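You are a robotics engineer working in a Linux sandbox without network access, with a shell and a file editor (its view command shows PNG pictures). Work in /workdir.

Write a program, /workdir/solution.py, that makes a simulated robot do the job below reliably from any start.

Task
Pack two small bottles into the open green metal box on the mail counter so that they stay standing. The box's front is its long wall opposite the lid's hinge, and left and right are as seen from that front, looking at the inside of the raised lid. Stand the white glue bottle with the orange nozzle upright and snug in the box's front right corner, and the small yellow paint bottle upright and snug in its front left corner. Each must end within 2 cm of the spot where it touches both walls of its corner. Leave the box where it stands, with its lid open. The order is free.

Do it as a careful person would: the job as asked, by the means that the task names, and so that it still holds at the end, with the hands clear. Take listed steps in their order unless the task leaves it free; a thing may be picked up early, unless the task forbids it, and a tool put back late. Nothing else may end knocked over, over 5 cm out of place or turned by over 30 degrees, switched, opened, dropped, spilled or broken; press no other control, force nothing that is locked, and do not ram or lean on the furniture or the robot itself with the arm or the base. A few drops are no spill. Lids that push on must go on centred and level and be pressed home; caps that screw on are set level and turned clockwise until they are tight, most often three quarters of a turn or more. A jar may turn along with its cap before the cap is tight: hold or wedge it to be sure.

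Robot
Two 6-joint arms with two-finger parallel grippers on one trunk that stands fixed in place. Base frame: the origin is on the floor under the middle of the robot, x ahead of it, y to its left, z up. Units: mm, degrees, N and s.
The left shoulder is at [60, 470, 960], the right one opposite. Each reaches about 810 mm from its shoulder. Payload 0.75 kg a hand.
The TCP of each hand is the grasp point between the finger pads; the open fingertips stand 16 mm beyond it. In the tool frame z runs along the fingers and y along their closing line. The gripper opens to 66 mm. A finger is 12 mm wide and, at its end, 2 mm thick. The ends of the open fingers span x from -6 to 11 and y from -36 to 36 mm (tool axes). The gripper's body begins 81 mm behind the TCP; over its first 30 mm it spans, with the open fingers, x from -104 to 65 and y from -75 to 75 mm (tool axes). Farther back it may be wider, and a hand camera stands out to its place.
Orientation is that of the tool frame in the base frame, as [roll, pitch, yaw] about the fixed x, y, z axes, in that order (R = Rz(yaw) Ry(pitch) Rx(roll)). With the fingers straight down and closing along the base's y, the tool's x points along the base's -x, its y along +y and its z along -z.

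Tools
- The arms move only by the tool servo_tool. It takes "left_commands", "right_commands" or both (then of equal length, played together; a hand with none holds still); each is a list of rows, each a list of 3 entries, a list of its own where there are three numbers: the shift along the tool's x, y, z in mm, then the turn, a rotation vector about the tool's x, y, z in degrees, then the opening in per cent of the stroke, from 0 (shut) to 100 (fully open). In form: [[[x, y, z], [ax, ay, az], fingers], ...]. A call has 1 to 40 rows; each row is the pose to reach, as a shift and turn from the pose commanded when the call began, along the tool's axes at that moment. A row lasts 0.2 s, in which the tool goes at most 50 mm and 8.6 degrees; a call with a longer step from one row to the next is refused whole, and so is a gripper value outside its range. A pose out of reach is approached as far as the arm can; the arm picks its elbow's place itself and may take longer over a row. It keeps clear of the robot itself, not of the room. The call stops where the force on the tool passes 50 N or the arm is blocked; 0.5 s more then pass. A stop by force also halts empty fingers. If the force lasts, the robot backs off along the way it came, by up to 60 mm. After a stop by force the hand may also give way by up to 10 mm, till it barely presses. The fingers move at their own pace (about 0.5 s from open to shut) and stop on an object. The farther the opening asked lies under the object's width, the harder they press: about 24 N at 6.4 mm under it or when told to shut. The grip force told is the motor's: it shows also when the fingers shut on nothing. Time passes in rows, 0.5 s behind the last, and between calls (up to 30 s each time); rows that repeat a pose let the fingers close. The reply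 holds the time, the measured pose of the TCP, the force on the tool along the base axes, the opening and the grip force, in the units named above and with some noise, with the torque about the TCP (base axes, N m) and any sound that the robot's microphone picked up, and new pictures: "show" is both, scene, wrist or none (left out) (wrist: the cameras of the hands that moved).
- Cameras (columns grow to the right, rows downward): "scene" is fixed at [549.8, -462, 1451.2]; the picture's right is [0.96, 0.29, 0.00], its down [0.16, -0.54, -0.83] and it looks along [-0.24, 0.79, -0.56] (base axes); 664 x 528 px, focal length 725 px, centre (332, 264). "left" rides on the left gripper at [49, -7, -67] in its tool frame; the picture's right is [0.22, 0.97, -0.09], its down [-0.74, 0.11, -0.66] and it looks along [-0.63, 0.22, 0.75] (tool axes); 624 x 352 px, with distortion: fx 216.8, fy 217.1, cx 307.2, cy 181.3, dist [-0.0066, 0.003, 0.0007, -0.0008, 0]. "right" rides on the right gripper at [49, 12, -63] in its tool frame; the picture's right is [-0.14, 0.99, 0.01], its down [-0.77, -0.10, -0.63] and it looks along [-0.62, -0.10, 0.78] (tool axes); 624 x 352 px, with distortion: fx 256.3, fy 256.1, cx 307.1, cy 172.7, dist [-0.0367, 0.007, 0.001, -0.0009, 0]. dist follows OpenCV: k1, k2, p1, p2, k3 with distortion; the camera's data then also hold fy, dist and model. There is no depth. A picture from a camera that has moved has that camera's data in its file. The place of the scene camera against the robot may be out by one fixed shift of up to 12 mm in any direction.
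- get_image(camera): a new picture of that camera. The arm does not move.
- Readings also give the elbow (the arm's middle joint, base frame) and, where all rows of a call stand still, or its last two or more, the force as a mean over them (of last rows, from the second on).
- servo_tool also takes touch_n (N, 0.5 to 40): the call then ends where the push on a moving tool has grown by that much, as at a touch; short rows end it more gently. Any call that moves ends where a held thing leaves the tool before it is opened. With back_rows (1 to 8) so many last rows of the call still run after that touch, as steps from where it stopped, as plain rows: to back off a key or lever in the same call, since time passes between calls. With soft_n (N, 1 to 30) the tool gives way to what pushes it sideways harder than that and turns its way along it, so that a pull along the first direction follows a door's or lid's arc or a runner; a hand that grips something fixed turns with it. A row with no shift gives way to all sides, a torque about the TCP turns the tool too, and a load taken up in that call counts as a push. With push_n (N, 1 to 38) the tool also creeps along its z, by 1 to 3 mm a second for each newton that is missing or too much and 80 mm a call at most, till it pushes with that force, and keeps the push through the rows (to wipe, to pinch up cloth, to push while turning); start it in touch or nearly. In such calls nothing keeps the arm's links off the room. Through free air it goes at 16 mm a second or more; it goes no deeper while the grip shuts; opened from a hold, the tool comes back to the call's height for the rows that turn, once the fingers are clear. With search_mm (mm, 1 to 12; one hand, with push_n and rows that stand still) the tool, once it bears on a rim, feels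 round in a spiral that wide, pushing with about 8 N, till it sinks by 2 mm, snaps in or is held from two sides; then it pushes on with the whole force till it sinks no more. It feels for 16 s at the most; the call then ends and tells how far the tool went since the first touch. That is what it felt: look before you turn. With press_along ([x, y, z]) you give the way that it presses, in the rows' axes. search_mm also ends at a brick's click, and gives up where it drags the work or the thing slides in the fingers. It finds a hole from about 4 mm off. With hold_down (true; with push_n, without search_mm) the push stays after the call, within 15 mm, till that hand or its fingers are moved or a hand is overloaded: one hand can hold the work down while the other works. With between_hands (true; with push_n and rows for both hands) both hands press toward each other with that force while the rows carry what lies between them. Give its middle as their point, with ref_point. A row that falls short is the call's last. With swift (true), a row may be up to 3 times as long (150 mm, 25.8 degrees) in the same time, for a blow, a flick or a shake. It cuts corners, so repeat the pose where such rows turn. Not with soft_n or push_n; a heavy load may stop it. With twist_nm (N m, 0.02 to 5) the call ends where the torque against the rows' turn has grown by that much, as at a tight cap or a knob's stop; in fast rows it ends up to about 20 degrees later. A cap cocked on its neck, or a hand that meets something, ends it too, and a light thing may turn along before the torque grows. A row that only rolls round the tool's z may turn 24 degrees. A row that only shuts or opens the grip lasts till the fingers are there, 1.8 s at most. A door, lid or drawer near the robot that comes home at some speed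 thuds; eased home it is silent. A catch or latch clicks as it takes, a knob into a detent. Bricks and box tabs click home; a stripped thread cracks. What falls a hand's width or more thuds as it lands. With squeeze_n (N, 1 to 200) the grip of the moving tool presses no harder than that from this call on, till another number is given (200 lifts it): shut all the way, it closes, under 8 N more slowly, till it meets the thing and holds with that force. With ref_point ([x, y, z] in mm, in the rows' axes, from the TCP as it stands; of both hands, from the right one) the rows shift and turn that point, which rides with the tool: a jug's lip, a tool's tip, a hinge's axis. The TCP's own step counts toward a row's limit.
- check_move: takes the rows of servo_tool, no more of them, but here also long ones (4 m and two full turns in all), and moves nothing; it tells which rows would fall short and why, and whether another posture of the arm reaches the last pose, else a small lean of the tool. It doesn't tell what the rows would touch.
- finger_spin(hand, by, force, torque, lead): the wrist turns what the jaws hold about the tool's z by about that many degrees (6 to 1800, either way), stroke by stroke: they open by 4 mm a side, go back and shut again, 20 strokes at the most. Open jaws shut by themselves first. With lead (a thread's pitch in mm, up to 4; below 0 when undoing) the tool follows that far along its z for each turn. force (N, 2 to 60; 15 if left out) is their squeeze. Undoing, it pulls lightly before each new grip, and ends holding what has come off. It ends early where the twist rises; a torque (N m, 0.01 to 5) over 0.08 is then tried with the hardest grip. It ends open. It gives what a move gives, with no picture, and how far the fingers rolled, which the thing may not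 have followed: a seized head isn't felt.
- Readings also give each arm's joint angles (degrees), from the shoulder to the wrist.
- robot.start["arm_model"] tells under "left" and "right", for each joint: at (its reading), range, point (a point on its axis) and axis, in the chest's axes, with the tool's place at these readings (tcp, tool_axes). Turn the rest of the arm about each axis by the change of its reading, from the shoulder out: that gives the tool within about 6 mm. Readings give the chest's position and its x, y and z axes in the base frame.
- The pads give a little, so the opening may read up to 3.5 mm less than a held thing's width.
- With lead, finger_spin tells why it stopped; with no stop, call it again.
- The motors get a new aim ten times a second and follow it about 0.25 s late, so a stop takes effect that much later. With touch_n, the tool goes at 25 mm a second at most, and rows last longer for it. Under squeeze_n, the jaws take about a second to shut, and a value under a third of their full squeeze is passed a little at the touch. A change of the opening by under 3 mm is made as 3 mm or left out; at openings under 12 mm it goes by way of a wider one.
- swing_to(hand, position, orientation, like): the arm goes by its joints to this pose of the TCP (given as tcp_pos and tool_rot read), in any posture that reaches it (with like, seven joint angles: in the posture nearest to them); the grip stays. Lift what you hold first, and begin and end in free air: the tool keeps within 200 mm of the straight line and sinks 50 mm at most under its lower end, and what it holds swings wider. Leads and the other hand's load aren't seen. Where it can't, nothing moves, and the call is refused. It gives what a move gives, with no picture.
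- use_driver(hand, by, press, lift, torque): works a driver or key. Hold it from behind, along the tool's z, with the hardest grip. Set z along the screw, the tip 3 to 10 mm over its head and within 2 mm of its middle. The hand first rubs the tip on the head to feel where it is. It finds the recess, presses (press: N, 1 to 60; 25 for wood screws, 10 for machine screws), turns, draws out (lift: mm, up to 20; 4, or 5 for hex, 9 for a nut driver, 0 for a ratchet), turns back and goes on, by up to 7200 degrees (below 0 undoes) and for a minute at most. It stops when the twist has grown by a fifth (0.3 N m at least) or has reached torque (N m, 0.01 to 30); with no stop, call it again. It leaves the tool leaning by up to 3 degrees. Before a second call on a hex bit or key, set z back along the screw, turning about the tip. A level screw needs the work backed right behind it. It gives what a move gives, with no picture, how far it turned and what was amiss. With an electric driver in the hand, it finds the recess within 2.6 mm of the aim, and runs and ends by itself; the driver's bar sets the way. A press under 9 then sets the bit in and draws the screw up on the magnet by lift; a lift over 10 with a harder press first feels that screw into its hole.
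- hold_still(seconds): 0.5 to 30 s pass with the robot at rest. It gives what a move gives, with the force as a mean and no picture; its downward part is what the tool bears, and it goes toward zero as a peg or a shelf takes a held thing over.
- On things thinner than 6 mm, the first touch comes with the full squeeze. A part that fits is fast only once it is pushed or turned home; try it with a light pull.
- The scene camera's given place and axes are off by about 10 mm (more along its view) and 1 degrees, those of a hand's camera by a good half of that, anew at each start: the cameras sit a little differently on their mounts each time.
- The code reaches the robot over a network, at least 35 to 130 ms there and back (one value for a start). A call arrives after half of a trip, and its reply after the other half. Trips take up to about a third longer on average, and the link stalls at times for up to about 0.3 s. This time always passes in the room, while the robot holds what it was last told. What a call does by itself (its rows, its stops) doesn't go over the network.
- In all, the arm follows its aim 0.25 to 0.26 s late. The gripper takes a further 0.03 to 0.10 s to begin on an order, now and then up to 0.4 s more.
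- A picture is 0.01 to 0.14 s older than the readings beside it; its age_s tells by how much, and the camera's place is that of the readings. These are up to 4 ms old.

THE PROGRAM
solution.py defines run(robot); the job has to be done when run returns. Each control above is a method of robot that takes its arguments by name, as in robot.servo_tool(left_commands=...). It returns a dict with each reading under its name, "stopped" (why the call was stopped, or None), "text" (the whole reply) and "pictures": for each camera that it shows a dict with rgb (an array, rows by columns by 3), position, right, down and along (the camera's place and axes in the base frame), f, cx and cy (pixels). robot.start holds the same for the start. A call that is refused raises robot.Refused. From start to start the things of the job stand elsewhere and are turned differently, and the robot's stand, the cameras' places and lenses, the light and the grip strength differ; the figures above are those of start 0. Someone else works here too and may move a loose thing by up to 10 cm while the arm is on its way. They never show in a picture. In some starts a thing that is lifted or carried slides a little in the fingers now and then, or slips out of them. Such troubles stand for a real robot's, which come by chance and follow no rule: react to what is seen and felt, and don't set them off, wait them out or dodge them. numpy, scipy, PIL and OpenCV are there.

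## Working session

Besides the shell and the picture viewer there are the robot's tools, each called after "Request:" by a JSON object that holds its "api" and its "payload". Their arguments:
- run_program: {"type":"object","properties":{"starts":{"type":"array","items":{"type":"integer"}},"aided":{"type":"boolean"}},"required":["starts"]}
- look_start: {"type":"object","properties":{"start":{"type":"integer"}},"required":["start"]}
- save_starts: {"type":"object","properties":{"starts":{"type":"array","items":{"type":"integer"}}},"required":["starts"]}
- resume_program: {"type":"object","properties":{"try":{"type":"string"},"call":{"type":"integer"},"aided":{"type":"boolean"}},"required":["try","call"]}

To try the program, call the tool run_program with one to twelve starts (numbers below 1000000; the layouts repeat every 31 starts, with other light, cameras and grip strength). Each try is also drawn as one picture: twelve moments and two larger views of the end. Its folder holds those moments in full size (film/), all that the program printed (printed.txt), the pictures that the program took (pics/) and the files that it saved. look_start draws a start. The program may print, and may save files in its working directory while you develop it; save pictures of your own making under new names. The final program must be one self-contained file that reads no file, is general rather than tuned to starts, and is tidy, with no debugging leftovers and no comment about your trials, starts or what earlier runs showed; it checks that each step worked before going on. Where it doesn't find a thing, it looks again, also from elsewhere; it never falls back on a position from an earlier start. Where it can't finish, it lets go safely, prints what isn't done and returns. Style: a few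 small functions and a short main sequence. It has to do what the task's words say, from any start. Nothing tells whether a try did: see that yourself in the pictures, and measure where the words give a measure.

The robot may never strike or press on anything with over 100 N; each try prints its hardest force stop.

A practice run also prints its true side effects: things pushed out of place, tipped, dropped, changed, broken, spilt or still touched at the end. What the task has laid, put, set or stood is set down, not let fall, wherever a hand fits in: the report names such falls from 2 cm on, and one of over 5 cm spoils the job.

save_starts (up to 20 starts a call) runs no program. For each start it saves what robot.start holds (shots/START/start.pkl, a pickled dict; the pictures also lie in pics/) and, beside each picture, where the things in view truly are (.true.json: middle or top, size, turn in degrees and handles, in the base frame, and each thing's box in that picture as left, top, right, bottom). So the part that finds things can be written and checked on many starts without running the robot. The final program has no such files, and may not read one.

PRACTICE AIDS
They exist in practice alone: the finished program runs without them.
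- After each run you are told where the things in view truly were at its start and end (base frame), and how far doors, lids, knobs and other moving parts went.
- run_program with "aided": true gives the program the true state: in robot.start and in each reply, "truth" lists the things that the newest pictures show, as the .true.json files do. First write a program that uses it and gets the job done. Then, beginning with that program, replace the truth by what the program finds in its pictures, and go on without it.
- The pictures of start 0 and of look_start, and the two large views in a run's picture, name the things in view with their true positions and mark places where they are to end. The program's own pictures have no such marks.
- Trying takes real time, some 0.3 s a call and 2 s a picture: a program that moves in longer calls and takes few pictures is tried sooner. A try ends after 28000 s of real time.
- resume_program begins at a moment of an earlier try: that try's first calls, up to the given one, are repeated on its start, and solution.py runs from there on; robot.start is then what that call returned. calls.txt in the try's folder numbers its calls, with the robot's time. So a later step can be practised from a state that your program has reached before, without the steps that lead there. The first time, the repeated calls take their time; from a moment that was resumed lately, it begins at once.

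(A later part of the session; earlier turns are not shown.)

```bash
cd /workdir && cat parts/c_arm.py parts/d_plan.py
```

```text
# ---------------------------------------------------------------- arms

SHOULDER = {"left": np.array([60.0, 470, 960]), "right": np.array([60.0, -470, 960])}
UPPER_ARM, FOREARM, HAND_LENGTH, LONGEST_SPAN = 305.9, 300.0, 199.7, 593.0
STROKE = 66.0
PLAY = np.array([0.08, 1.0, 0.45, 0.0, 0.1, 0.0])   # how far friction lets each joint trail


def wrist_from_shoulder(hand, tool):
    return place(tool) - HAND_LENGTH * tool[..., :3, 2] - SHOULDER[hand]


def joints_for(hand, tool):
    wrist = wrist_from_shoulder(hand, tool)
    span = np.clip(norm(wrist, axis=-1), 100, UPPER_ARM + FOREARM - 1)
    pan = np.degrees(np.arctan2(wrist[..., 1], wrist[..., 0]))
    rise = np.degrees(np.arcsin(unit(wrist)[..., 2])
                      + np.arccos((UPPER_ARM**2 + span**2 - FOREARM**2) / (2 * UPPER_ARM * span)))
    bend = np.degrees(np.arccos((span**2 - UPPER_ARM**2 - FOREARM**2) / (2 * UPPER_ARM * FOREARM)))
    rest = turn(Y, rise - bend) @ turn(Z, -pan) @ tool @ turn(Y, -90)
    twist, pitch, roll = np.degrees([np.arctan2(rest[..., 1, 0], -rest[..., 2, 0]),
                                     np.arccos(np.clip(rest[..., 0, 0], -1, 1)),
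                                     np.arctan2(rest[..., 0, 1], rest[..., 0, 2])])
    return np.stack([pan, -rise, bend, twist, pitch, roll], axis=-1)


def tool_for(hand, joints):
    pose = shift(SHOULDER[hand])
    for axis, length, angle in zip((Z, Y, Y, X, Y, X), (0, UPPER_ARM, FOREARM, 0, HAND_LENGTH, 0), joints.T):
        pose = pose @ turn(axis, angle) @ shift(length * X)
    return pose @ turn(Y, 90)


def pointing(heading, tilt):
    """The tool's turn with the fingers tilted from straight down toward that heading."""
    return turn(Z, heading) @ turn(Y, 180 - np.asarray(tilt))


def heading_to(hand, point):
    x, y, _ = point - SHOULDER[hand]
    return np.degrees(np.arctan2(y, x))


def line(hand, start, end, pace):
    """Tool poses along a straight line, easing in and out, at most pace apart."""
    first, last = joints_for(hand, start), joints_for(hand, end)
    angle = max(norm(last - first), norm(rotation_vector(inv(start) @ end)))
    count = int(1.6 * max(norm(place(end) - place(start)) / pace, angle / 6)) + 2
    share = (1 - np.cos(np.linspace(0, np.pi, count + 1)[1:, None])) / 2
    path = tool_for(hand, first + share * (last - first))
    path[:, :3, 3] = place(start) + share * (place(end) - place(start))
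    return path


class Arm:
    def __init__(self, robot, hand):
        self.robot, self.hand, self.reply = robot, hand, robot.start
        self.opening = STROKE
        self.lag = np.zeros(6)      # commanded less read joint angles
        self.offset = np.zeros(6)   # true less read joint angles
        self.mount = None           # where the camera truly sits on the tool
        self.hold = None            # the tool's pose in the frame of the bottle that it holds

    def read(self, name):
        return self.reply[f"{self.hand}_{name}"]

    def joints(self):
        roll, pitch, yaw = self.read("tool_rot")
        return joints_for(self.hand, shift(self.read("tcp_pos")) @ turn(Z, yaw) @ turn(Y, pitch) @ turn(X, roll))

    def pose(self):
        return tool_for(self.hand, self.joints() + self.offset)

    def holds(self):
        return self.opening == 0 and self.read("finger_gap") > 3

    def order(self, control, aim, **arguments):
        """Call one of the robot's controls, and keep track of how far the joints trail their aim."""
        try:
            self.reply = control(**arguments)
        except self.robot.Refused as refusal:
            raise Mishap(refusal) from refusal
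        self.lag = aim - self.joints()
        if self.reply["stopped"]:
            self.lag = np.zeros(6)
            raise Mishap(self.reply["stopped"])

    def swing(self, goal):
        """Go to a pose in free air by the joints, ending in the usual posture."""
        aim = joints_for(self.hand, goal) - self.offset
        tool = tool_for(self.hand, aim)
        self.order(self.robot.swing_to, aim, hand=self.hand, position=place(tool).tolist(),
                   orientation=Rotation.from_matrix(tool[:3, :3]).as_euler("xyz", degrees=True).tolist(),
                   like=list(self.robot.start[f"{self.hand}_joint angles"]))

    def command(self, aims):
        """Play rows of joint angles."""
        steps = inv(tool_for(self.hand, self.joints() + self.lag)) @ tool_for(self.hand, aims)
        rows = [[place(step).tolist(), rotation_vector(step).tolist(), 100 * self.opening / STROKE]
                for step in steps]
        self.order(self.robot.servo_tool, aims[-1], **{f"{self.hand}_commands": rows})

    def follow(self, path):
        """Go through tool poses, leading each joint by its play."""
        for first in range(0, len(path), 40):
            aims, before, lead = [], self.joints(), self.lag
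            for wanted in joints_for(self.hand, path[first:first + 40]) - self.offset:
                lead = np.clip(lead + 15 * (wanted - before), -PLAY, PLAY)
                aims.append(wanted + lead)
                before = wanted
            self.command(np.array(aims))

    def step(self, goal, pace):
        """Go straight to the goal, making up for what the joints have sagged; returns the miss."""
        self.lag = np.clip(self.lag, -PLAY, PLAY)
        self.follow(line(self.hand, self.pose(), goal, pace))
        return norm(place(self.pose()) - place(goal))

    def move(self, goal, pace=12.0, within=2.0):
        for _ in range(3):
            miss = self.step(goal, pace)
            if miss > 25:
                raise Mishap(f"the {self.hand} hand does not get where it should")
            if miss < within:
                break

    def lower(self):
        """Go down bit by bit till what the hand holds is borne."""
        start, sunk = self.pose(), 0
        for depth in range(6, 240, 6):
            self.follow(shift(np.outer([3 - depth, -depth], Z)) @ start)
            before, sunk = sunk, (place(start) - place(self.pose()))[2]
            if not self.holds() or (sunk - before < 2 and (before > 2 or depth > 12)):
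                break

    def set_fingers(self, opening):
        """Take the strain off the joints, then open or shut."""
        self.command(self.joints()[None])
        self.opening = min(opening, STROKE)
        self.command(np.tile(self.joints() + self.lag, (4, 1)))


# ---------------------------------------------------------------- planning

PAD = np.array([5.0, 0.0, 8.0])     # the middle of the finger pads in the tool's frame
SPINS = turn(Z, np.arange(-180.0, 180.0, 7.5))
STAND_OFF = 80.0                    # how far before a grip the straight approach begins
WALL_GAP = 4.0


def hand_spheres(opening):
    """Spheres (x, y, z, radius) that cover the hand, in the tool's frame."""
    finger = [(1, 2, 14, 2), (8, 2, 14, 2), (11, 4, 0, 4), (-2, 4, 0, 4), (15, 8, -18, 7),
              (-5, 8, -18, 7), (20, 12, -40, 10), (-9, 12, -40, 10), (12, 18, -62, 18)]
    spheres = [(x, side * (opening / 2 + y), z, r) for x, y, z, r in finger for side in (-1, 1)]
    spheres += [(x, y, -98, 18) for x in (-15, 15) for y in (-58, -30, 0, 30, 58)]
    spheres += [(54, y, z, 15) for y in (-15, 15) for z in (-72, -96)]
    spheres += [(-78, 0, -108, 32), (0, 0, -140, 45), (0, 0, -195, 45)]
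    return np.array(spheres, float)


def loaded_spheres(bottle, hold):
    """Spheres that cover the hand and the bottle in it, in the tool's frame."""
    spheres = [(0, 0, z, bottle.radius(z)) for z in np.linspace(bottle.radius(), bottle.height - 12, 6)]
    spheres = np.array(spheres + [(x, y, 6, 7) for x, y, _ in (bottle.radius() - 6) * RING[::2]])
    return np.r_[np.c_[apply(inv(hold), spheres[:, :3]), spheres[:, 3]], hand_spheres(width_at(bottle, hold))]


def clearance(box, bottles, tools, spheres):
    """The least room between the spheres and the counter, box and bottles, for each tool pose."""
    points = apply(tools, spheres[:, :3])
    room = np.minimum(points[..., 2] - place(box)[2], distance_to_box(box, points))
    for bottle in bottles:
        room = np.minimum(room, distance_to_bottle(bottle, points))
    return (room - spheres[:, 3]).min(axis=-1)


def strain(arm, tools):
    """How awkward tool poses are for an arm; infinite where they are out of reach or the wrist is straight."""
    span = norm(wrist_from_shoulder(arm.hand, tools), axis=-1)
    twist, pitch, roll = np.moveaxis((joints_for(arm.hand, tools) - arm.offset)[..., 3:], -1, 0)
    cost = (np.maximum(span - 545, 0) / 14)**2 + (twist / 20)**2 + (roll / 120)**2 \
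        + (np.maximum(22 - pitch, 0) / 6)**2
    reached = (span < LONGEST_SPAN) & (abs(twist) < 100) & (pitch > 8) & (pitch < 118) & (abs(roll) < 165)
    return np.where(reached, cost, np.inf)


def hold_at(height, tilt):
    """A hold: the tool's pose in the bottle's frame, here pinching at that height, tilted against the axis."""
    return shift(height * Z) @ pointing(0, tilt) @ shift(-PAD)


def width_at(bottle, hold):
    return 2 * bottle.radius(place(hold @ shift(PAD))[2])


def opening_for(bottle, hold):
    return min(width_at(bottle, hold) + 24, STROKE)


def grasp_costs(job, arm, bottle, pose, hold, stand_off):
    """For each spin of the hold round the bottle, how awkward and tight the way in is."""
    tools = pose @ SPINS @ hold
    cost = np.full(tools.shape[:-2], np.inf)
    near = norm(wrist_from_shoulder(arm.hand, tools), axis=-1) < LONGEST_SPAN
    cost[near] = (strain(arm, tools[near]) + strain(arm, tools[near] @ shift(-stand_off * Z))) / 2
    reached = np.isfinite(cost)
    way_in = tools[reached][:, None] @ shift(np.outer(np.linspace(0, -stand_off, 7), Z))
    room = clearance(job.box, job.others(bottle), way_in, hand_spheres(opening_for(bottle, hold))).min(axis=-1)
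    cost[reached] += np.where(room > 0, (np.maximum(12 - room, 0) / 5)**2, np.inf)
    return cost


def best_grasp(job, bottle, pose, hold, stay=True):
    """The best tool pose that has the hold on the bottle in that pose; stay favours the hand's present turn.

    A bottle that is already in the hand may lean a little where that gains reach.
    """
    leans, stand_off = (np.arange(-8, 9, 2), 0) if job.arm.holds() else ([0], STAND_OFF)
    holds = turn(hold[:3, 1], leans) @ hold
    tools = (pose @ SPINS @ holds[:, None]).reshape(-1, 4, 4)
    cost = np.concatenate([grasp_costs(job, job.arm, bottle, pose, each, stand_off) + 1.5 * abs(angle)
                           for each, angle in zip(holds, leans)])
    cost += 0.5 * stay * norm(rotation_vector(inv(job.arm.pose()) @ tools), axis=-1)
    if not np.isfinite(cost.min()):
        raise Mishap(f"there is no room or reach for the hand at the {bottle.name}")
    return tools[cost.argmin()]


def resting_spots(job, bottle, views):
    """Free spots, in the box and on the bare counter beside it, where a bottle can wait for a new grip.

    A bottle that has fallen over may also be laid down there, turned another way.
    """
    front, side, _ = abs(place(corner_spot(bottle, 14)))
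    spots = shift(np.r_[grid([-front, 0], np.linspace(-side, 40, 5), [FLOOR]),
                        grid([-front, -20, 15], -HALF_WIDTH - np.arange(55, 300, 30), [0])])
    if lean(bottle.pose) > UPRIGHT:
        lying = shift(bottle.radius() * Z) @ SPINS[::6] @ turn(Y, 90) @ shift(-bottle.height / 2 * Z)
        spots = np.r_[spots, (spots[place(spots)[:, 0] > -front][::2, None] @ lying).reshape(-1, 4, 4)]
    heights = np.linspace(5, bottle.height, 6)
    skin = apply(job.box @ spots, np.concatenate([z * Z + bottle.radius(z) * RING[::2] for z in heights]))
    shadow = skin * [1, 1, 0] + place(job.box) * Z
    bare = np.max([view.shows("wood", shadow) for view in views], axis=0).mean(axis=1) > 0.7
    free = (bare | (abs(place(spots)[:, 1]) < side + 20)) & (distance_to_box(job.box, skin).min(axis=1) > 12)
    for other in job.others(bottle):
        free &= distance_to_bottle(other, skin).min(axis=1) > 25
    return spots[free]


def plan_transfer(job, bottle, views):
    """The first leg of the easiest way to the corner: the arm, its hold, and spots to go to, the best first."""
    spots = np.r_[[corner_spot(bottle, WALL_GAP)], resting_spots(job, bottle, views)]
    ends = job.box @ spots
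    starts = np.r_[[bottle.pose], ends[1:]]
    options = list(product(job.arms.values(), bottle.grips, np.arange(20, 76 + 0.8 * lean(bottle.pose), 5)))
    distance = norm(place(starts)[:, None] - place(ends), axis=-1)

    def leg_costs(arm, height, tilt):
        take, put = (grasp_costs(job, arm, bottle, poses[:, None], hold_at(height, tilt), stand_off).min(axis=-1)
                     for poses, stand_off in ((starts, STAND_OFF), (ends, 0)))
        poor_view = min(((tilt - 38) / 15)**2, 6)
        return take[:, None] + put + distance / 200 + poor_view + 2 * bottle.grips.index(height) + 8

    legs = np.array([leg_costs(*option) for option in options])
    onward = np.r_[0, np.full(len(spots) - 1, np.inf)]
    for _ in range(3):
        onward[1:] = (legs.min(axis=0)[1:] + onward).min(axis=1)
    total = legs[:, 0] + onward
    if not np.isfinite(total.min()):
        raise Mishap(f"no grip on the {bottle.name} is in reach")
    best = total.min(axis=1).argmin()
    arm, height, tilt = options[best]
    return arm, hold_at(height, tilt), spots[np.lexsort([distance[0], total[best]])]


def raised(hand, tool, height):
    """The tool's pose raised to that height, and tipped toward the shoulder if the arm is too short for that."""
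    tool = shift(max(height - place(tool)[2], 0) * Z) @ tool
    pivot = place(tool) - 80 * Z
    tools = shift(pivot) @ turn(unit(np.cross(pivot - SHOULDER[hand], Z)), np.arange(40.0)) @ shift(-pivot) @ tool
    return tools[np.maximum(norm(wrist_from_shoulder(hand, tools), axis=-1), LONGEST_SPAN - 15).argmin()]


def route(job, goal, spheres, load=None):
    """The two upper corners of the lowest way up, across and down to the goal that keeps well clear."""
    hand, start = job.arm.hand, job.arm.pose()
    for height in min(place(start)[2], place(goal)[2]) + np.arange(0, 400, 5):
        corners = raised(hand, start, height), raised(hand, goal, height)
        room = clearance(job.box, job.others(load), line(hand, *corners, pace=8), spheres).min()
        if room > (20 if load else 40):
            return corners
    raise Mishap("there is no clear way for the hand")


def viewpoint(arm, target):
    """A tool pose, above all that is on the counter, from which the hand's camera sees a point of it."""
    slopes = np.arange(25, 66, 2.0)
    distances = 300 / np.cos(np.radians(slopes))
    sights = shift(target) @ pointing(heading_to(arm.hand, target), slopes) @ shift(np.outer(-distances, Z))
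    tools = sights @ turn(Y, 20)
    return tools[(strain(arm, tools) + slopes / 10).argmin()]
```

```bash
cd /workdir && cat parts/e_main.py; cat dev/drop.py; cat dev/summ.py; cat build.sh
```

```text
# ---------------------------------------------------------------- looking

COUNTER_HEIGHT = 860.0  # where the search begins; the cameras measure the true height


class Job:
    """The robot, the arm that is at work, and what is known of the things."""

    def __init__(self, robot):
        self.robot = robot
        self.arms = {hand: Arm(robot, hand) for hand in SHOULDER}
        self.arm = self.arms["left"]
        self.bottles = the_bottles()
        self.box = None
        self.scene_pose = None

    def others(self, bottle):
        return [other for other in self.bottles if other is not bottle and other.pose is not None]

    def view(self, camera):
        return View(self.robot.get_image(camera=camera)["pictures"][camera])


def scene_view(job):
    """A new view from the fixed camera, which also shows whether the box has been moved."""
    view = job.view("scene")
    view.pose = job.scene_pose
    in_place, _ = refine([view], BOX_MODEL, job.box, np.zeros(6), [3])
    guesses = [job.box, *box_guesses(view, place(job.box)[2])[:4]]
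    moved = find_box(view, guesses, [20, 20, 0, 0, 0, 6], enough=1.2 * in_place + 50)
    if moved is not None:
        job.box = moved
    return view


def hand_view(job, load=None):
    """A new view from the working hand; what it shows of the box tells where the hand truly is."""
    arm, view = job.arm, job.view(job.arm.hand)
    tool, joints = arm.pose(), arm.joints() + arm.offset
    view.pose = tool @ arm.mount
    view.cover(fingers_model(arm.read("finger_gap"), 70), tool)
    if load:
        view.cover(bottle_model(load), load.pose)

    def box_for(change):
        return tool @ inv(tool_for(arm.hand, joints + change)) @ job.box

    merit, change = fit([view], BOX_MODEL, box_for, [0.4, 0.5, 0.8, 0.8, 0.8, 0.8], (10, 7, 5, 3, 3))
    if merit > 45:
        arm.offset += change
    view.pose, view.clear[:] = arm.pose() @ arm.mount, 1
    return view


def inspect_box(job, targets):
    """Look at the box from above, finding the camera's seat on the way; returns the box as the hand sees it."""
    arm = job.arm
    for target in targets:
        go_high(arm, viewpoint(arm, target))
        view, gap = job.view(arm.hand), arm.read("finger_gap")
        tool = find_tool(view, arm.pose(), gap)
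        if tool is None:
            continue
        mount = inv(tool) @ view.pose
        view.cover(fingers_model(gap, 70), tool)
        view.pose = arm.pose() @ mount
        box = find_box(view, box_guesses(view, target[2]), [20, 20, 20, 4, 4, 6], enough=110)
        if box is not None:
            arm.mount = mount
            return box
    raise Mishap(f"the {arm.hand} hand's camera does not find the box")


def align_arm(job, seen):
    """Work out the joints' errors from where the hand saw the box."""
    arm = job.arm
    arm.offset = joints_for(arm.hand, job.box @ inv(seen) @ arm.pose()) - arm.joints()


def round_about(point):
    return [point + step * Y for step in (0, -120, 120, -300, 300)]


def settled(bottle, pose):
    """The pose of a free bottle, with a slight seeming lean taken out."""
    if lean(pose) > UPRIGHT:
        return pose
    return shift(place(pose @ shift(bottle.mark * Z)) - bottle.mark * Z)


def note_bottles(job, views):
    """Search the views for both bottles; returns those that show."""
    found = []
    for bottle in job.bottles:
        poses = poses_on_counter(views, job.box, bottle)
        pose = find_bottle(views, job.box, bottle, poses, [10, 10, 1.5, 2, 2, 10], enough=0.45)
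        if pose is not None:
            bottle.pose = settled(bottle, pose)
            found.append(bottle)
    return found


def survey(job):
    """Measure the box, its turn by the fixed camera and its place by the left hand's, and note the bottles."""
    for arm in job.arms.values():
        park(arm)
    for _ in range(3):
        scene = job.view("scene")
        from_afar = find_box(scene, box_guesses(scene, COUNTER_HEIGHT), [20, 20, 20, 1, 1, 6])
        if from_afar is not None:
            break
    else:
        raise Mishap("the fixed camera does not find the box")
    seen = inspect_box(job, round_about(place(from_afar)))
    tool = job.arm.pose()
    job.box = shift(place(tool)) @ turn(rotation_vector(from_afar) * Z) @ shift(-place(inv(seen) @ tool))
    job.scene_pose = scene.pose = job.box @ inv(from_afar) @ scene.pose
    align_arm(job, seen)
    note_bottles(job, [scene])


def locate(job, bottle, doubtful):
    """Find the bottle, if need be from above and from several places; returns the views that show it."""
    views = [scene_view(job), hand_view(job)]
    if bottle in note_bottles(job, views) and lean(bottle.pose) < UPRIGHT and not doubtful:
        return views
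    targets = round_about(place(job.box))[:4]
    if bottle.pose is not None:
        targets.insert(0, np.r_[place(bottle.pose @ shift(60 * Z))[:2], place(job.box)[2]])
    for target in targets:
        use(job, job.arms["left" if target[1] > 0 else "right"])
        go_high(job.arm, viewpoint(job.arm, target))
        views = [scene_view(job), hand_view(job)]
        if bottle in note_bottles(job, views):
            return views
    raise Mishap(f"the {bottle.name} is nowhere to be seen")


def look_closely(job, bottle):
    """Measure the bottle before the fingers."""
    pose = find_bottle([hand_view(job)], job.box, bottle, poses_near(bottle), [8, 8, 5, 3, 3, 6], enough=0.3)
    if pose is None:
        raise Mishap(f"the {bottle.name} is not where it was")
    bottle.pose = settled(bottle, pose)


def check_hold(job, bottle):
    """Measure how the bottle sits in the fingers, in which it may have slid or swung."""
    arm = job.arm
    bottle.pose = arm.pose() @ inv(arm.hold)
    if not arm.holds():
        raise Mishap(f"the {bottle.name} has left the fingers")
    view = hand_view(job, load=bottle)
    bottle.pose = arm.pose() @ inv(arm.hold)
    poses = poses_in_fingers(bottle, arm.pose() @ shift(PAD))
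    pose = find_bottle([view], job.box, bottle, poses, [5, 5, 5, 4, 4, 4], enough=0.3)
    if pose is not None:
        arm.hold = inv(pose) @ arm.pose()


# ---------------------------------------------------------------- handling

def go_high(arm, goal):
    """Go to a pose above the things: first straight up, then across."""
    arm.step(raised(arm.hand, arm.pose(), place(goal)[2] - 40), pace=30)
    arm.swing(goal)


def park(arm):
    point = SHOULDER[arm.hand] * [1, 1.15, 1] + [200, 0, 180]
    if norm(place(arm.pose()) - point) > 30:
        go_high(arm, shift(point) @ pointing(heading_to(arm.hand, point), 5))


def use(job, arm):
    """Put that arm to work, with the other out of its way."""
    if job.arm is not arm:
        park(job.arm)
        job.arm = arm
    if arm.mount is None:
        align_arm(job, inspect_box(job, round_about(place(job.box))))


def cross_to(job, goal, spheres, pace, load=None):
    """Rise and go across till the tool is above the goal."""
    for corner in route(job, goal, spheres, load):
        job.arm.move(corner, pace, within=6)


def pick_up(job, bottle, hold):
    """Guide the fingers round the bottle by sight, pinch and lift it."""
    arm = job.arm
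    arm.opening = opening_for(bottle, hold)
    before = best_grasp(job, bottle, bottle.pose, hold, stay=False) @ shift(-STAND_OFF * Z)
    cross_to(job, before, hand_spheres(arm.opening), pace=30)
    arm.move(before, pace=20, within=8)
    for back in (30, 0, 0):
        look_closely(job, bottle)
        goal = best_grasp(job, bottle, bottle.pose, hold) @ shift(-back * Z)
        if norm(place(goal) - place(arm.pose())) > 2:
            arm.move(goal, within=4 if back else 1.5)
    arm.set_fingers(0)
    if abs(arm.read("finger_gap") - width_at(bottle, hold)) > 4.5:
        raise Mishap(f"the fingers do not sit well on the {bottle.name}")
    in_tool = inv(arm.pose()) @ bottle.pose
    arm.hold = inv(shift(-place(in_tool @ hold)[1] * Y) @ in_tool)
    arm.move(raised(arm.hand, arm.pose(), place(arm.pose())[2] + 20 + lean(bottle.pose)), within=8)
    check_hold(job, bottle)


def carry(job, bottle, spot):
    """Bring the held bottle to just above the spot, coming down well clear of the box's walls."""
    arm = job.arm
    room = np.array([HALF_DEPTH, HALF_WIDTH, np.inf]) - WALL - bottle.radius() - 18
    inside = (abs(place(spot)) < room + 20).all()
    entry = shift(inside * (np.clip(place(spot), -room, room) - place(spot))) @ spot

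    def over(where, height, stay=True):
        return shift(height * Z + place(job.box @ where) - place(job.box @ spot)) \
            @ best_grasp(job, bottle, job.box @ spot, arm.hold, stay)

    for stay in (False, True):
        cross_to(job, over(entry, 20, stay), loaded_spheres(bottle, arm.hold), pace=18, load=bottle)
        scene_view(job)
        check_hold(job, bottle)
    arm.move(over(entry, 14), within=5)
    check_hold(job, bottle)
    arm.move(over(spot, 7), pace=6)


def let_go(arm):
    """Set down what the hand holds, open the fingers and back away."""
    if arm.holds():
        arm.lower()
    arm.set_fingers(max(arm.read("finger_gap"), 20) + 24)
    arm.step(raised(arm.hand, arm.pose() @ shift(-40 * Z), place(arm.pose())[2] + 70), pace=14)


def transfer(job, bottle, views):
    """Take the bottle to its corner, or to a spot from which the other hand or another hold can."""
    arm, hold, spots = plan_transfer(job, bottle, views)
    use(job, arm)
    try:
        pick_up(job, bottle, hold)
        for spot in spots:
            try:
                return carry(job, bottle, spot)
            except Mishap:
                check_hold(job, bottle)
    finally:
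        if arm.opening == 0:
            let_go(arm)


# ---------------------------------------------------------------- the job

SNUG = 14.0     # a bottle that is seen nearer than this to its spot is left there


def corner_miss(job, bottle):
    """How far the bottle stands from where it touches both walls; infinite if it doesn't stand."""
    if bottle.pose is None or lean(bottle.pose) > UPRIGHT:
        return np.inf
    return norm((place(bottle.pose) - place(job.box @ corner_spot(bottle, 0)))[:2])


def pack(job, bottle):
    """Move the bottle till the cameras show it snug in its corner."""
    doubtful = False
    for _ in range(6):
        try:
            views = locate(job, bottle, doubtful)
            if corner_miss(job, bottle) < SNUG:
                return
            transfer(job, bottle, views)
            doubtful = False
        except Mishap as mishap:
            print(f"Setback with the {bottle.name}: {mishap}")
            doubtful = True


def run(robot):
    job = Job(robot)
    try:
        survey(job)
        for bottle in 2 * job.bottles:      # the second round makes sure that each still stands
            pack(job, bottle)
        park(job.arm)
    except Mishap as mishap:
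        print(f"Stopped: {mishap}")
    for bottle in job.bottles:
        if corner_miss(job, bottle) >= SNUG:
            print(f"Not done: the {bottle.name} does not stand in its corner.")


# ---- dev: let go on purpose once per bottle, to exercise the recovery
_rng=None; _dropped=set(); _ct=cross_to
def cross_to(job,goal,spheres,pace,load=None):
    global _rng
    if _rng is None: _rng=np.random.default_rng(int(abs(place(job.box)).sum()*10))
    if load and load.name not in _dropped:
        _dropped.add(load.name); arm=job.arm
        base=place(arm.pose()@inv(arm.hold)); best=None
        for k in range(40):
            a=_rng.uniform(-110,110); ax=turn(Z,a)[:3,1]
            t=shift(base+5*Z)@turn(ax,30)@shift(-base)@arm.pose()
            if np.isfinite(strain(arm,line(arm.hand,arm.pose(),t,10))).all() and clearance(job.box,job.others(load),t[None],hand_spheres(50))[0]>10: best=t; break
        if best is not None:
            _p('FORCED DROP toward',round(a)); arm.step(best,10); arm.set_fingers(60); arm.opening=0; arm.set_fingers(0)
            raise Mishap('forced')
    return _ct(job,goal,spheres,pace,load)
import sys,glob,re
for d in sorted(glob.glob(f'/workdir/runs/{sys.argv[1]}_*'),key=lambda d:int(d.split('start')[1])):
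    try: L=open(d+'/out.txt').read().split('\n')
    except: print(d,'no out'); continue
    print('==',d.split('/')[-1],L[-2].strip())
    o=[]
    for l in L:
        w=l.split(None,2)
        if len(w)<3: continue
        t=w[2]
        if t.startswith('PLAN'): o.append('\n  '+w[1]+' '+t[5:].replace(' bottle','').replace('pad[0 0 ','h['))
        elif t.startswith('hold'):
            h=re.match(r'hold pad(\[.*?\]) tilt(\S+)',t); x=h[1]+h[2]
            if not o or o[-1]!=x: o.append(x)
        elif t.startswith('miss'):
            v=float(t.split()[-1])
            if v<60: o.append(f'm{t[5]}{v:.0f}')
        elif t.startswith('lower'): o.append('low:'+','.join(x.split('/')[0] for x in t.split()[1:]))
        elif t.startswith(('MISHAP','STOP','SOUND','BOX','Trace')) or 'NONE' in t: o.append('<<'+w[1]+' '+t[:70]+'>>')
    print(' '.join(o).lstrip('\n'))
#!/bin/bash
# build.sh [dev]
cd /workdir; cat parts/*.py > solution.py
for f in "$@"; do cat dev/$f.py >> solution.py; done
python3 -m py_compile solution.py && wc -l solution.py
```

```bash
cd /workdir && python3 dev/summ.py 010; cat dev/spy.py; cat dev/full.py; cat dev/show.py; cat dev/lib.py; ls runs | tail -8
```

```text
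== 010_start113 634.2 c437 end cpu 136
  c10 paint right h[90] tilt40 to [-51 -205 0] [0 -0 91]40 <<c34 MISHAP in carry forced>> <<c34 MISHAP in check_hold the paint bottle has left the fingers>> 
  c43 paint right h[22] tilt100 to [15 -420 17] [-2 2 23]98 [-2 1 23]97 low:,3.5,1.2 
  c79 paint right h[90] tilt50 to [-51 -175 0] [-0 -0 89]50 [0 -0 89]50 low:,3.6,0.2 
  c111 paint left h[90] tilt40 to [-61 96 2] [0 -0 89]39 [1 -1 89]40 [1 -0 89]40 [0 -0 89]39 low:,5.2,-0.0 mp13 
  c150 glue right h[108] tilt55 to [-52 -88 2] [1 0 108]55 <<c175 MISHAP in carry forced>> <<c175 MISHAP in check_hold the glue bottle has left the fingers>> 
  c184 glue right h[25] tilt115 to [-69 -336 26] <<c196 MISHAP in pick_up the fingers do not sit well on the glue bottle>> low:,1.2,0.0,0.1 
  c208 glue right h[25] tilt120 to [-69 -336 26] <<c222 MISHAP in pick_up the fingers do not sit well on the glue bottle>> low:,0.6,0.2,0.0 
  c234 glue right h[25] tilt120 to [-69 -336 26] <<c247 MISHAP in pick_up the fingers do not sit well on the glue bottle>> low:,-0.2,-0.1,0.7 
  c259 glue right h[25] tilt120 to [-69 -336 26] <<c272 MISHAP in pick_up the fingers do not sit well on the glue bottle>> low:,0.4,0.1,-0.1 
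  c284 glue right h[25] tilt120 to [-69 -336 26] <<c296 MISHAP in pick_up the fingers do not sit well on the glue bottle>> low:,0.2,0.3,-0.1 mp12 
  c310 glue right h[25] tilt125 to [-69 -336 26] <<c324 MISHAP in pick_up the fingers do not sit well on the glue bottle>> low:,0.7,0.7,0.0 
  c336 glue right h[25] tilt125 to [-69 -336 26] <<c349 MISHAP in pick_up the fingers do not sit well on the glue bottle>> low:,0.2,0.5,-0.2 
  c361 glue right h[25] tilt125 to [-69 -336 26] <<c376 MISHAP in pick_up the fingers do not sit well on the glue bottle>> low:,0.5,0.0,-0.2 
  c388 glue right h[25] tilt125 to [-69 -336 26] <<c398 MISHAP in pick_up the fingers do not sit well on the glue bottle>> low:,-0.1,0.4,0.1 
  c410 glue right h[25] tilt130 to [-69 -336 26] <<c419 see glue  NONE 0.23 1>> <<c419 MISHAP in look_closely the glue bottle is not where it was>> 
  c425 glue right h[25] tilt130 to [-69 -336 26] <<c435 see glue  NONE 0.21 1>> <<c435 MISHAP in look_closely the glue bottle is not where it was>> mp13
== 010_start114 433.3 c306 end cpu 74
  c10 paint right h[90] tilt40 to [-51 -175 0] [-1 -1 89]40 <<c36 MISHAP in carry forced>> <<c36 MISHAP in check_hold the paint bottle has left the fingers>> 
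  c45 paint right h[56] tilt100 to [15 -420 17] [0 1 51]99 [0 0 53]96 low:,3.5,1.3 
  c84 paint right h[90] tilt55 to [-51 -86 2] <<c96 STOP stopped in row 9 (right hand): the held thing left the tool; the >> <<c96 MISHAP in pick_up stopped in row 9 (right hand): the held thing left t>> 
  c105 paint right h[90] tilt55 to [-51 -86 2] [1 -0 89]47 [-0 -0 90]55 [1 -0 89]55 [2 -0 90]52 low:,0.4,-0.2,0.3 
  c139 paint left h[90] tilt40 to [-61 96 2] [0 -0 90]39 low:,4.5,0.0 mp8 
  c178 glue right h[108] tilt55 to [-52 -88 2] [-1 -1 107]55 <<c203 MISHAP in carry forced>> [0 -0 136]63 [1 -0 136]62 [0 -0 136]62 low:,3.1,0.2 
  c223 glue right h[108] tilt55 to [-52 -88 2] [1 1 109]55 low:,2.5,-0.1 mg38 
  c259 glue left h[108] tilt45 to [-52 -88 2] [0 0 108]45 low:,4.5,0.0 <<c296 see paint NONE 0.40 2>> mg6 <<c298 see paint NONE 0.40 2>> mp8 mg6 mp8 mg6
== 010_start115 336.7 c250 end cpu 58
  c10 paint right h[90] tilt45 to [-51 -235 0] [-1 -1 91]47 <<c38 MISHAP in carry forced>> <<c38 MISHAP in check_hold the paint bottle has left the fingers>> 
  c47 paint right h[90] tilt115 to [15 -420 17] <<c59 see paint NONE 0.13 1>> <<c59 MISHAP in look_closely the paint bottle is not where it was>> <<c61 see paint NONE 0.10 2>> 
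  c65 paint right h[90] tilt110 to [-20 -336 17] <<c83 STOP stopped in row 8 (right hand): the held thing left the tool; the >> <<c83 MISHAP in pick_up stopped in row 8 (right hand): the held thing left t>> 
  c92 paint right h[90] tilt60 to [-51 -175 0] [-0 -0 88]61 [1 -0 89]59 [1 0 89]59 [1 0 89]58 low:,1.7,0.2,0.1 
  c125 paint left h[90] tilt35 to [-61 96 2] [0 -0 90]35 [1 -0 95]34 [0 -0 100]33 low:,3.8,0.3 mp5 
  c166 glue left h[108] tilt50 to [-52 -88 2] [1 -0 107]50 <<c188 MISHAP in carry forced>> [8 -6 110]47 [9 -7 110]46 [9 -6 110]46 low:,4.7,0.2 
  c208 glue left h[108] tilt40 to [-52 -88 2] [-2 -0 126]38 [-1 1 127]38 low:,2.9,-0.2 mg7 mp3 mg7 mp3 mg7
== 010_start116 673.7 c402 end cpu 119
  c10 paint right h[90] tilt50 to [-51 -205 0] [0 0 96]50 <<c34 MISHAP in carry forced>> <<c34 MISHAP in check_hold the paint bottle has left the fingers>> 
  c43 paint right h[90] tilt85 to [15 -350 17] [-3 -1 89]86 [-3 -1 89]82 [-2 -1 89]79 [-2 -1 88]78 low:,0.2,0.3,1.8 
  c83 paint right h[90] tilt50 to [-51 -205 0] [-0 0 89]49 [-0 -0 89]49 low:,2.4,-0.0 
  c118 paint left h[90] tilt40 to [-61 96 2] [1 -1 91]39 [-1 1 92]38 [-1 1 92]37 low:,7.1,0.1 mp2 
  c156 glue left h[108] tilt55 to [-52 -88 2] [-4 3 137]57 <<c174 MISHAP in carry forced>> <<c174 MISHAP in check_hold the glue bottle has left the fingers>> 
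  c183 glue right h[25] tilt135 to [-20 -455 26] <<c199 see glue  NONE 0.25 1>> <<c199 MISHAP in look_closely the glue bottle is not where it was>> 
  c207 glue right h[25] tilt135 to [-20 -275 26] <<c222 see glue  NONE 0.22 1>> <<c222 MISHAP in look_closely the glue bottle is not where it was>> 
  c230 glue right h[25] tilt135 to [-20 -455 26] <<c241 see glue  NONE 0.29 1>> <<c241 MISHAP in look_closely the glue bottle is not where it was>> 
  c249 glue right h[25] tilt135 to [-20 -455 26] <<c261 see glue  NONE 0.19 1>> <<c261 MISHAP in look_closely the glue bottle is not where it was>> 
  c269 glue right h[25] tilt135 to [-20 -455 26] <<c281 see glue  NONE 0.25 1>> <<c281 MISHAP in look_closely the glue bottle is not where it was>> mp1 
  c291 glue right h[25] tilt135 to [-20 -455 26] <<c302 see glue  NONE 0.28 1>> <<c302 MISHAP in look_closely the glue bottle is not where it was>> 
  c310 glue right h[25] tilt135 to [-20 -455 26] <<c321 see glue  NONE 0.29 1>> <<c321 MISHAP in look_closely the glue bottle is not where it was>> 
  c329 glue right h[25] tilt135 to [-20 -455 26] <<c340 see glue  NONE 0.25 1>> <<c340 MISHAP in look_closely the glue bottle is not where it was>> 
  c348 glue right h[25] tilt135 to [-20 -455 26] <<c362 see glue  NONE 0.19 1>> <<c362 MISHAP in look_closely the glue bottle is not where it was>> 
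  c370 glue right h[25] tilt135 to [-20 -455 26] <<c381 see glue  NONE 0.29 1>> <<c381 MISHAP in look_closely the glue bottle is not where it was>> 
  c389 glue right h[25] tilt135 to [-20 -455 26] <<c400 see glue  NONE 0.28 1>> <<c400 MISHAP in look_closely the glue bottle is not where it was>> mp1
== 010_start117 192.1 c126 end cpu 37
  c10 paint left h[90] tilt60 to [-61 96 2] [-0 0 92]60 [0 -0 92]60 [0 0 92]60 [1 -0 92]59 low:,4.6,0.3 <<c51 see paint NONE -0.02 2>> mp8 
  c57 glue left h[108] tilt45 to [-52 -88 2] [1 -1 110]45 <<c78 MISHAP in carry forced>> <<c78 MISHAP in check_hold the glue bottle has left the fingers>> 
  c87 glue left h[108] tilt40 to [-52 -88 2] [-1 2 110]40 low:,3.5,0.4 mg10 mp9 mg10 mp9 mg10
== 010_start118 502.1 c339 end cpu 91
  c10 paint right h[90] tilt50 to [-51 -86 2] [-1 -1 89]49 <<c34 MISHAP in carry forced>> <<c34 MISHAP in check_hold the paint bottle has left the fingers>> 
  c43 paint right h[90] tilt115 to [-20 -336 17] <<c59 STOP stopped in row 11 (right hand): the held thing left the tool; the>> <<c59 MISHAP in pick_up stopped in row 11 (right hand): the held thing left >> 
  c68 paint right h[90] tilt105 to [-20 -336 17] <<c78 MISHAP in best_grasp there is no room or reach for the hand at the pai>> 
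  c84 paint right h[90] tilt100 to [15 -420 17] <<c91 MISHAP in best_grasp there is no room or reach for the hand at the pai>> 
  c97 paint right h[90] tilt90 to [15 -350 17] <<c101 MISHAP in best_grasp there is no room or reach for the hand at the pai>> 
  c107 paint right h[90] tilt95 to [15 -420 17] <<c111 MISHAP in best_grasp there is no room or reach for the hand at the pai>> 
  c113 glue right h[108] tilt55 to [-52 -88 2] [-0 -0 109]56 <<c134 MISHAP in carry forced>> [-0 -1 120]57 [12 6 128]56 [12 6 129]56 low:,-0.4,0.2,-0.4 
  c157 glue right h[108] tilt55 to [-52 -88 2] [0 0 119]55 [1 0 119]55 low:,2.1,0.2 mg10 
  c200 paint right h[90] tilt90 to [15 -350 17] [-2 1 88]90 [-2 1 88]89 low:,3.6,3.8,1.9 
  c240 paint right h[90] tilt65 to [-51 8 2] [-2 -0 88]65 [-1 -0 88]67 [-1 -0 88]65 [-1 -0 90]64 low:,3.3,0.7 
  c278 paint left h[90] tilt40 to [-61 96 2] <<c295 STOP stopped in row 3 (left hand): the held thing left the tool; the c>> <<c295 MISHAP in pick_up stopped in row 3 (left hand): the held thing left th>> <<c296 STOP stopped in row 1 (left hand): the held thing left the tool; the c>> 
  c302 paint left h[90] tilt40 to [-61 96 2] [1 -0 92]40 [1 -1 92]40 low:,3.5,2.3,-0.0 mp8 mg11 mp7 mg11


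# ---- dev logging
import pickle, traceback, time
_L=[]; _T={}; _out=[]; _S=[]; _state={}
def _p(*a): _out.append(f"{_state.get('clock',0):6.1f} c{_state.get('n',0)} "+' '.join(str(x) for x in a))
def _r(v,d=0): return '['+' '.join(f'{x:.{d}f}' for x in np.ravel(v))+']'
class _Spy:
    def __init__(s,r): s.r=r; s.start=r.start; s.Refused=r.Refused; s.note(r.start)
    def note(s,x):
        _state['seen']=[t['name'] for t in x.get('truth',[])]
        for t in x.get('truth',[]): _T[t['name']]=t
        if 'clock' in x: _state['clock']=x['clock']
    def __getattr__(s,n):
        def f(**k):
            _state['n']=_state.get('n',0)+1
            x=getattr(s.r,n)(**k); s.note(x)
            if x.get('stopped'): _p('STOP',x['stopped'])
            for l in x['text'].split('\n'):
                if 'sound' in l.lower() or 'heard' in l.lower(): _p('SOUND',l[:120])
            return x
        return f
_TN={'paint bottle':'acrylic paint bottle','glue bottle':'glue bottle'}
def _wrap(name,after):
    f=globals()[name]
    def g(*a,**k):
        try: r=f(*a,**k)
        except Mishap as m:
            if not getattr(m,'told',0): _p('MISHAP in',name,m); m.told=1
            raise
        after(r,*a,**k); return r
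    globals()[name]=g
_bo=best_of
def best_of(results,enough):
    r=list(results); _S.append(max([x[0] for x in r],default=0)); return _bo(r,enough)
def _pic(v):
    if not hasattr(v,'kept'): v.kept={**v.lens,'rgb':cv2.imencode('.png',v.lens['rgb'])[1]}
    return v.kept
def _fb(r,views,box,b,poses,spread,enough):
    _L.append(dict(n=_state['n'],views=[(_pic(v),v.pose) for v in views],box=box,name=b.name,pose=r,before=b.pose,spread=spread,score=_S[-1],truth=dict(_T),tool=_state['job'].arm.pose(),gap=_state['job'].arm.read('finger_gap')))
    if r is None: return _p('   see',b.name[:5],'NONE',f'{_S[-1]:.2f}',len(views))
    e=''
    if _TN[b.name] in _T and 'cash box inside' in _T:
        t=_T['cash box inside']; B=shift(np.array(t['top'])-FLOOR*Z)@turn(Z,t['yaw']+90)
        e='err'+_r(place(B@inv(box)@r@shift(b.height/2*Z))-_T[_TN[b.name]]['centre'])+f"tilt{_T[_TN[b.name]]['tilt']}"
    _p('   see',b.name[:5],_r(place(inv(box)@r)),f'L{lean(r):.0f} {_S[-1]:.2f}',len(views),e)
_wrap('find_bottle',_fb)
def _hs(h): return f'pad{_r(place(h@shift(PAD)))} tilt{180-lean(h):.0f}'
_wrap('plan_transfer',lambda r,job,b,*a:_p('PLAN',b.name,r[0].hand,_hs(r[1]),'to',_r(place(r[2][0]))))
_wrap('check_hold',lambda r,job,*a:_p('  hold',_hs(job.arm.hold),'gap',job.arm.read('finger_gap'),'off',_r(job.arm.offset,1)))
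_wrap('align_arm',lambda r,job,*a:_p('align',job.arm.hand,_r(job.arm.offset,1),'box',_r(place(job.box)),_r(rotation_vector(job.box)[2:],1),f'n{_S[-1]:.0f} fingers{_S[-2]:.0f}'))
_wrap('corner_miss',lambda r,job,b:_p('miss',b.name,f'{r:.1f}'))
for _n in ('pick_up','carry','locate','look_closely','survey','best_grasp','route'): _wrap(_n,lambda *a,**k:0)
_sv=scene_view
def scene_view(job):
    b=job.box; v=_sv(job)
    if job.box is not b: _p('BOX MOVED',_r(place(inv(b)@job.box)))
    return v
_st=Arm.step
def _step(s,goal,pace):
    m=_st(s,goal,pace)
    if m>10: _p('    step',pace,_r(place(s.pose())-place(goal)),'F',_r(s.read('contact_force')))
    return m
Arm.step=_step
_lw=Arm.lower; _fo=Arm.follow
def _follow(s,path):
    z=place(s.pose())[2]; _fo(s,path)
    if 'low' in _state: _state['low'].append(f"{z-place(s.pose())[2]:.1f}/{s.read('contact_force')[2]:.0f}N"+_xy(s))
def _xy(s): return '' if s.hold is None else _r(place(inv(_state['job'].box)@s.pose()@inv(s.hold))).replace(' ',',')
def _lower(s):
    _state['low']=['/'+_xy(s)]
    try: _lw(s)
    finally: _p('  lower',*_state.pop('low'))
Arm.lower=_lower; Arm.follow=_follow
_sf=Arm.set_fingers
def _set(s,o): _sf(s,o); _p('  fingers',round(o),'gap',s.read('finger_gap'),'at',_r(place(inv(_state['job'].box)@s.pose()@shift(PAD))),'q',_r(s.joints()))
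Arm.set_fingers=_set
_ji=Job.__init__
def _init(s,r): _ji(s,r); _state['job']=s
Job.__init__=_init
_run=run
def run(robot):
    try: _run(_Spy(robot))
    except Exception: _p(traceback.format_exc()); print('EXC',traceback.format_exc()[-300:])
    _p('end cpu',round(time.process_time()))
    open('out.txt','w').write('\n'.join(_out)+'\n'); pickle.dump(_L,open('log.pkl','wb'))
from lib import *
# full.py run:call ...   whole hand pictures with overlays
ims=[]
for a in sys.argv[1:]:
    d,n=a.split(':')
    e=[e for e in load(d) if e['n']==int(n)][0]; v=views_of(e)[-1]; b=named(e['name']); p=e['pose'] if e['pose'] is not None else e['before']
    v.cover(fingers_model(e['gap'],70),e['tool'])
    if e['gap']<30: v.cover(bottle_model(b),p)
    im=draw(bgr(v),v,BOX_MODEL,e['box'],1,10); draw(im,v,bottle_model(b),p,1,0); im=np.ascontiguousarray(im[::-1,::-1])
    cv2.putText(im,f"{a} {e['score']:.2f}",(2,15),0,.5,(255,255,0),2); ims.append(im)
tile(ims,2)
from lib import *
# show.py run name call call ...
L=load(sys.argv[1]); ims=[]
for e in L:
    if e['name'].startswith(sys.argv[2]) and str(e['n']) in sys.argv[3:]:
        p=e['pose'] if e['pose'] is not None else e['before']
        for v in views_of(e):
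            im=crop(v,named(e['name']),p,e['box']); cv2.putText(im,f"{e['n']} {e['score']:.2f} {likeness(v,e['box'],named(e['name']),p[None])[0]:.2f}",(2,15),0,.5,(255,255,0),2); ims.append(im)
tile(ims,min(len(ims),5))
import sys,json,glob,time,pickle,os
for f in sorted(glob.glob('/workdir/parts/*.py')): exec(compile(open(f).read(),f,'exec'))
np.set_printoptions(suppress=True,precision=1,linewidth=170)
TN={'paint bottle':'acrylic paint bottle','glue bottle':'glue bottle'}
def shot(s):
    T={}
    for f in glob.glob(f'/workdir/shots/{s}/pics/*.true.json'):
        for t in json.load(open(f))['things']: T[t['name']]=t
    return pickle.load(open(f'/workdir/shots/{s}/start.pkl','rb')),T
SHOTS=sorted(int(x) for x in os.listdir('/workdir/shots'))
def tbox(T):
    t=T['cash box inside']; return shift(np.array(t['top'])-FLOOR*Z)@turn(Z,t['yaw']+90)
def draw(im,view,model,pose,k=1,reach=3,hidden=None):
    for c,col in model:
        p,n=view.outline(apply(inv(view.pose)@pose,c))
        for u in view.pixels(p):
            if abs(u).max()<3000: cv2.circle(im,(int((u[0]+.5)*k),int((u[1]+.5)*k)),0,(255,0,255),-1)
    if reach:
        for u in match_edges(view,model,pose,reach,hidden)[1]: cv2.circle(im,(int((u[0]+.5)*k),int((u[1]+.5)*k)),0,(0,255,255),-1)
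    return im
def bgr(view,k=1): return cv2.resize(np.ascontiguousarray(view.lens['rgb'][:,:,::-1]),None,fx=k,fy=k)
def tile(ims,n,path='/workdir/dev/v.png'):
    ims=list(ims)
    while len(ims)%n: ims.append(np.zeros_like(ims[0]))
    cv2.imwrite(path,np.vstack([np.hstack(ims[i:i+n]) for i in range(0,len(ims),n)]))
def six(T): return np.r_[place(T),rotation_vector(T)]
def mounts(L):
    M={}
    for h in SHOULDER:
        S=[e for e in L if e['tag']=='survey' and e['hand']==h]
        if S:
            v=View(S[1]['pics'][h]); M[h]=inv(find_tool(v,S[1]['tool'],S[1]['gap']))@v.pose
    return M
def named(n): return [x for x in the_bottles() if x.name==n][0]
def load(d): return pickle.load(open(f'/workdir/runs/{d}/log.pkl','rb'))
def views_of(e):
    out=[]
    for pic,pose in e['views']:
        v=View({**pic,'rgb':cv2.imdecode(pic['rgb'],1)}); v.pose=pose; out.append(v)
    return out
def crop(v,b,p,box=None,size=330,span=200):
    c=place(p@shift(b.height*.6*Z)); k=np.clip(size/(v.lens['f']/norm(c-place(v.pose))*span),1,5)
    im=draw(bgr(v,k),v,bottle_model(b),p,k,0)
    if box is not None: draw(im,v,BOX_MODEL,box,k,0)
    im=cv2.getRectSubPix(im,(size,size),tuple(np.clip(k*v.pixels(apply(inv(v.pose),c[None]))[0],0,3000)))
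    return np.ascontiguousarray(im[::-1,::-1] if 'dist' in v.lens else im)
009_start111
009_start112
010_start113
010_start114
010_start115
010_start116
010_start117
010_start118
```

```bash
cd /workdir && grep -n "" runs/010_start113/out.txt | sed -n '/c184 /,/c250 /p' | cut -c1-200 | head -50; cd dev && python3 full.py 010_start113:191 010_start113:193 2>&1 | tail -2
```

```text
104: 264.7 c184    see paint [-53 94 5] L1 1.85 2 err[0 0 2]tilt0
105: 264.7 c184    see glue  [-25 -237 26] L89 2.89 2 err[2 -1 2]tilt89
106: 264.7 c184 miss glue bottle inf
107: 264.7 c184 PLAN glue bottle right pad[0 0 25] tilt115 to [-69 -336 26]
108: 276.3 c188    see glue  [-26 -242 25] L89 0.91 1 err[0 -6 1]tilt89
109: 278.8 c190    see glue  [-27 -242 25] L89 0.79 1 err[-0 -6 1]tilt89
110: 282.6 c194    see glue  [-26 -241 25] L88 0.62 1 err[0 -6 2]tilt89
111: 285.3 c196   fingers 0 gap 46.2 at [-3 -232 26] q [41 -34 46 2 48 24]
112: 285.3 c196 MISHAP in pick_up the fingers do not sit well on the glue bottle
113: 288.2 c199   lower /[-60,-228,-65] 1.2/11N[-56,-225,-67] 0.0/8N[-56,-225,-67] 0.1/14N[-54,-224,-68]
114: 290.5 c201   fingers 70 gap 65.9 at [2 -229 25] q [41 -33 46 1 45 24]
115: 293.1 c204    see paint [-54 94 5] L0 0.77 2 err[-1 1 2]tilt0
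116: 293.1 c204    see glue  [-19 -240 22] L88 1.56 2 err[1 -6 -0]tilt89
117: 298.5 c208    see paint [-53 94 5] L1 1.18 2 err[-0 1 3]tilt0
118: 298.5 c208    see glue  [-18 -236 26] L89 2.74 2 err[2 -1 2]tilt89
119: 298.5 c208 miss glue bottle inf
120: 298.5 c208 PLAN glue bottle right pad[0 0 25] tilt120 to [-69 -336 26]
121: 311.1 c213    see glue  [-20 -240 26] L89 0.79 1 err[1 -4 2]tilt89
122: 313.6 c215    see glue  [-20 -240 26] L89 0.79 1 err[1 -5 2]tilt89
123: 315.5 c217    see glue  [-20 -240 25] L88 0.49 1 err[0 -5 2]tilt89
124: 321.2 c222   fingers 0 gap 46.5 at [2 -233 24] q [41 -36 53 -2 37 27]
125: 321.2 c222 MISHAP in pick_up the fingers do not sit well on the glue bottle
126: 324.1 c225   lower /[-45,-224,-72] 0.6/7N[-42,-222,-73] 0.2/11N[-40,-221,-74] 0.0/10N[-40,-220,-74]
127: 326.4 c227   fingers 70 gap 65.9 at [5 -230 24] q [41 -37 55 -3 34 27]
128: 329.0 c230    see paint [-54 94 5] L0 0.76 2 err[-1 1 3]tilt0
129: 329.0 c230    see glue  [-16 -237 25] L88 1.62 2 err[2 -4 1]tilt89
130: 334.4 c234    see paint [-53 94 5] L1 1.25 2 err[-0 1 3]tilt0
131: 334.4 c234    see glue  [-15 -234 27] L89 2.70 2 err[2 -1 2]tilt89
132: 334.4 c234 miss glue bottle inf
133: 334.4 c234 PLAN glue bottle right pad[0 0 25] tilt120 to [-69 -336 26]
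134: 346.1 c238    see glue  [-17 -238 26] L89 0.82 1 err[1 -5 2]tilt89
135: 348.6 c240    see glue  [-17 -238 25] L89 0.79 1 err[1 -5 2]tilt89
136: 352.6 c244    see glue  [-17 -238 25] L88 0.42 1 err[0 -5 2]tilt89
137: 356.5 c247   fingers 0 gap 46.4 at [8 -228 29] q [41 -35 50 -0 38 26]
138: 356.5 c247 MISHAP in pick_up the fingers do not sit well on the glue bottle
139: 359.4 c250   lower /[-40,-217,-67] -0.2/6N[-38,-215,-67] -0.1/9N[-36,-213,-68] 0.7/11N[-34,-211,-69]
      ~~~~~~~~~~~~~~~~~~~~~~~~~~~~~~~~~~~~~~^^^
IndexError: list index out of range
```

```bash
cd /workdir && sed -n '/c175 /,/c232 /p' runs/010_start116/out.txt | cut -c1-200 | head -40
```

```text
(no output)
```

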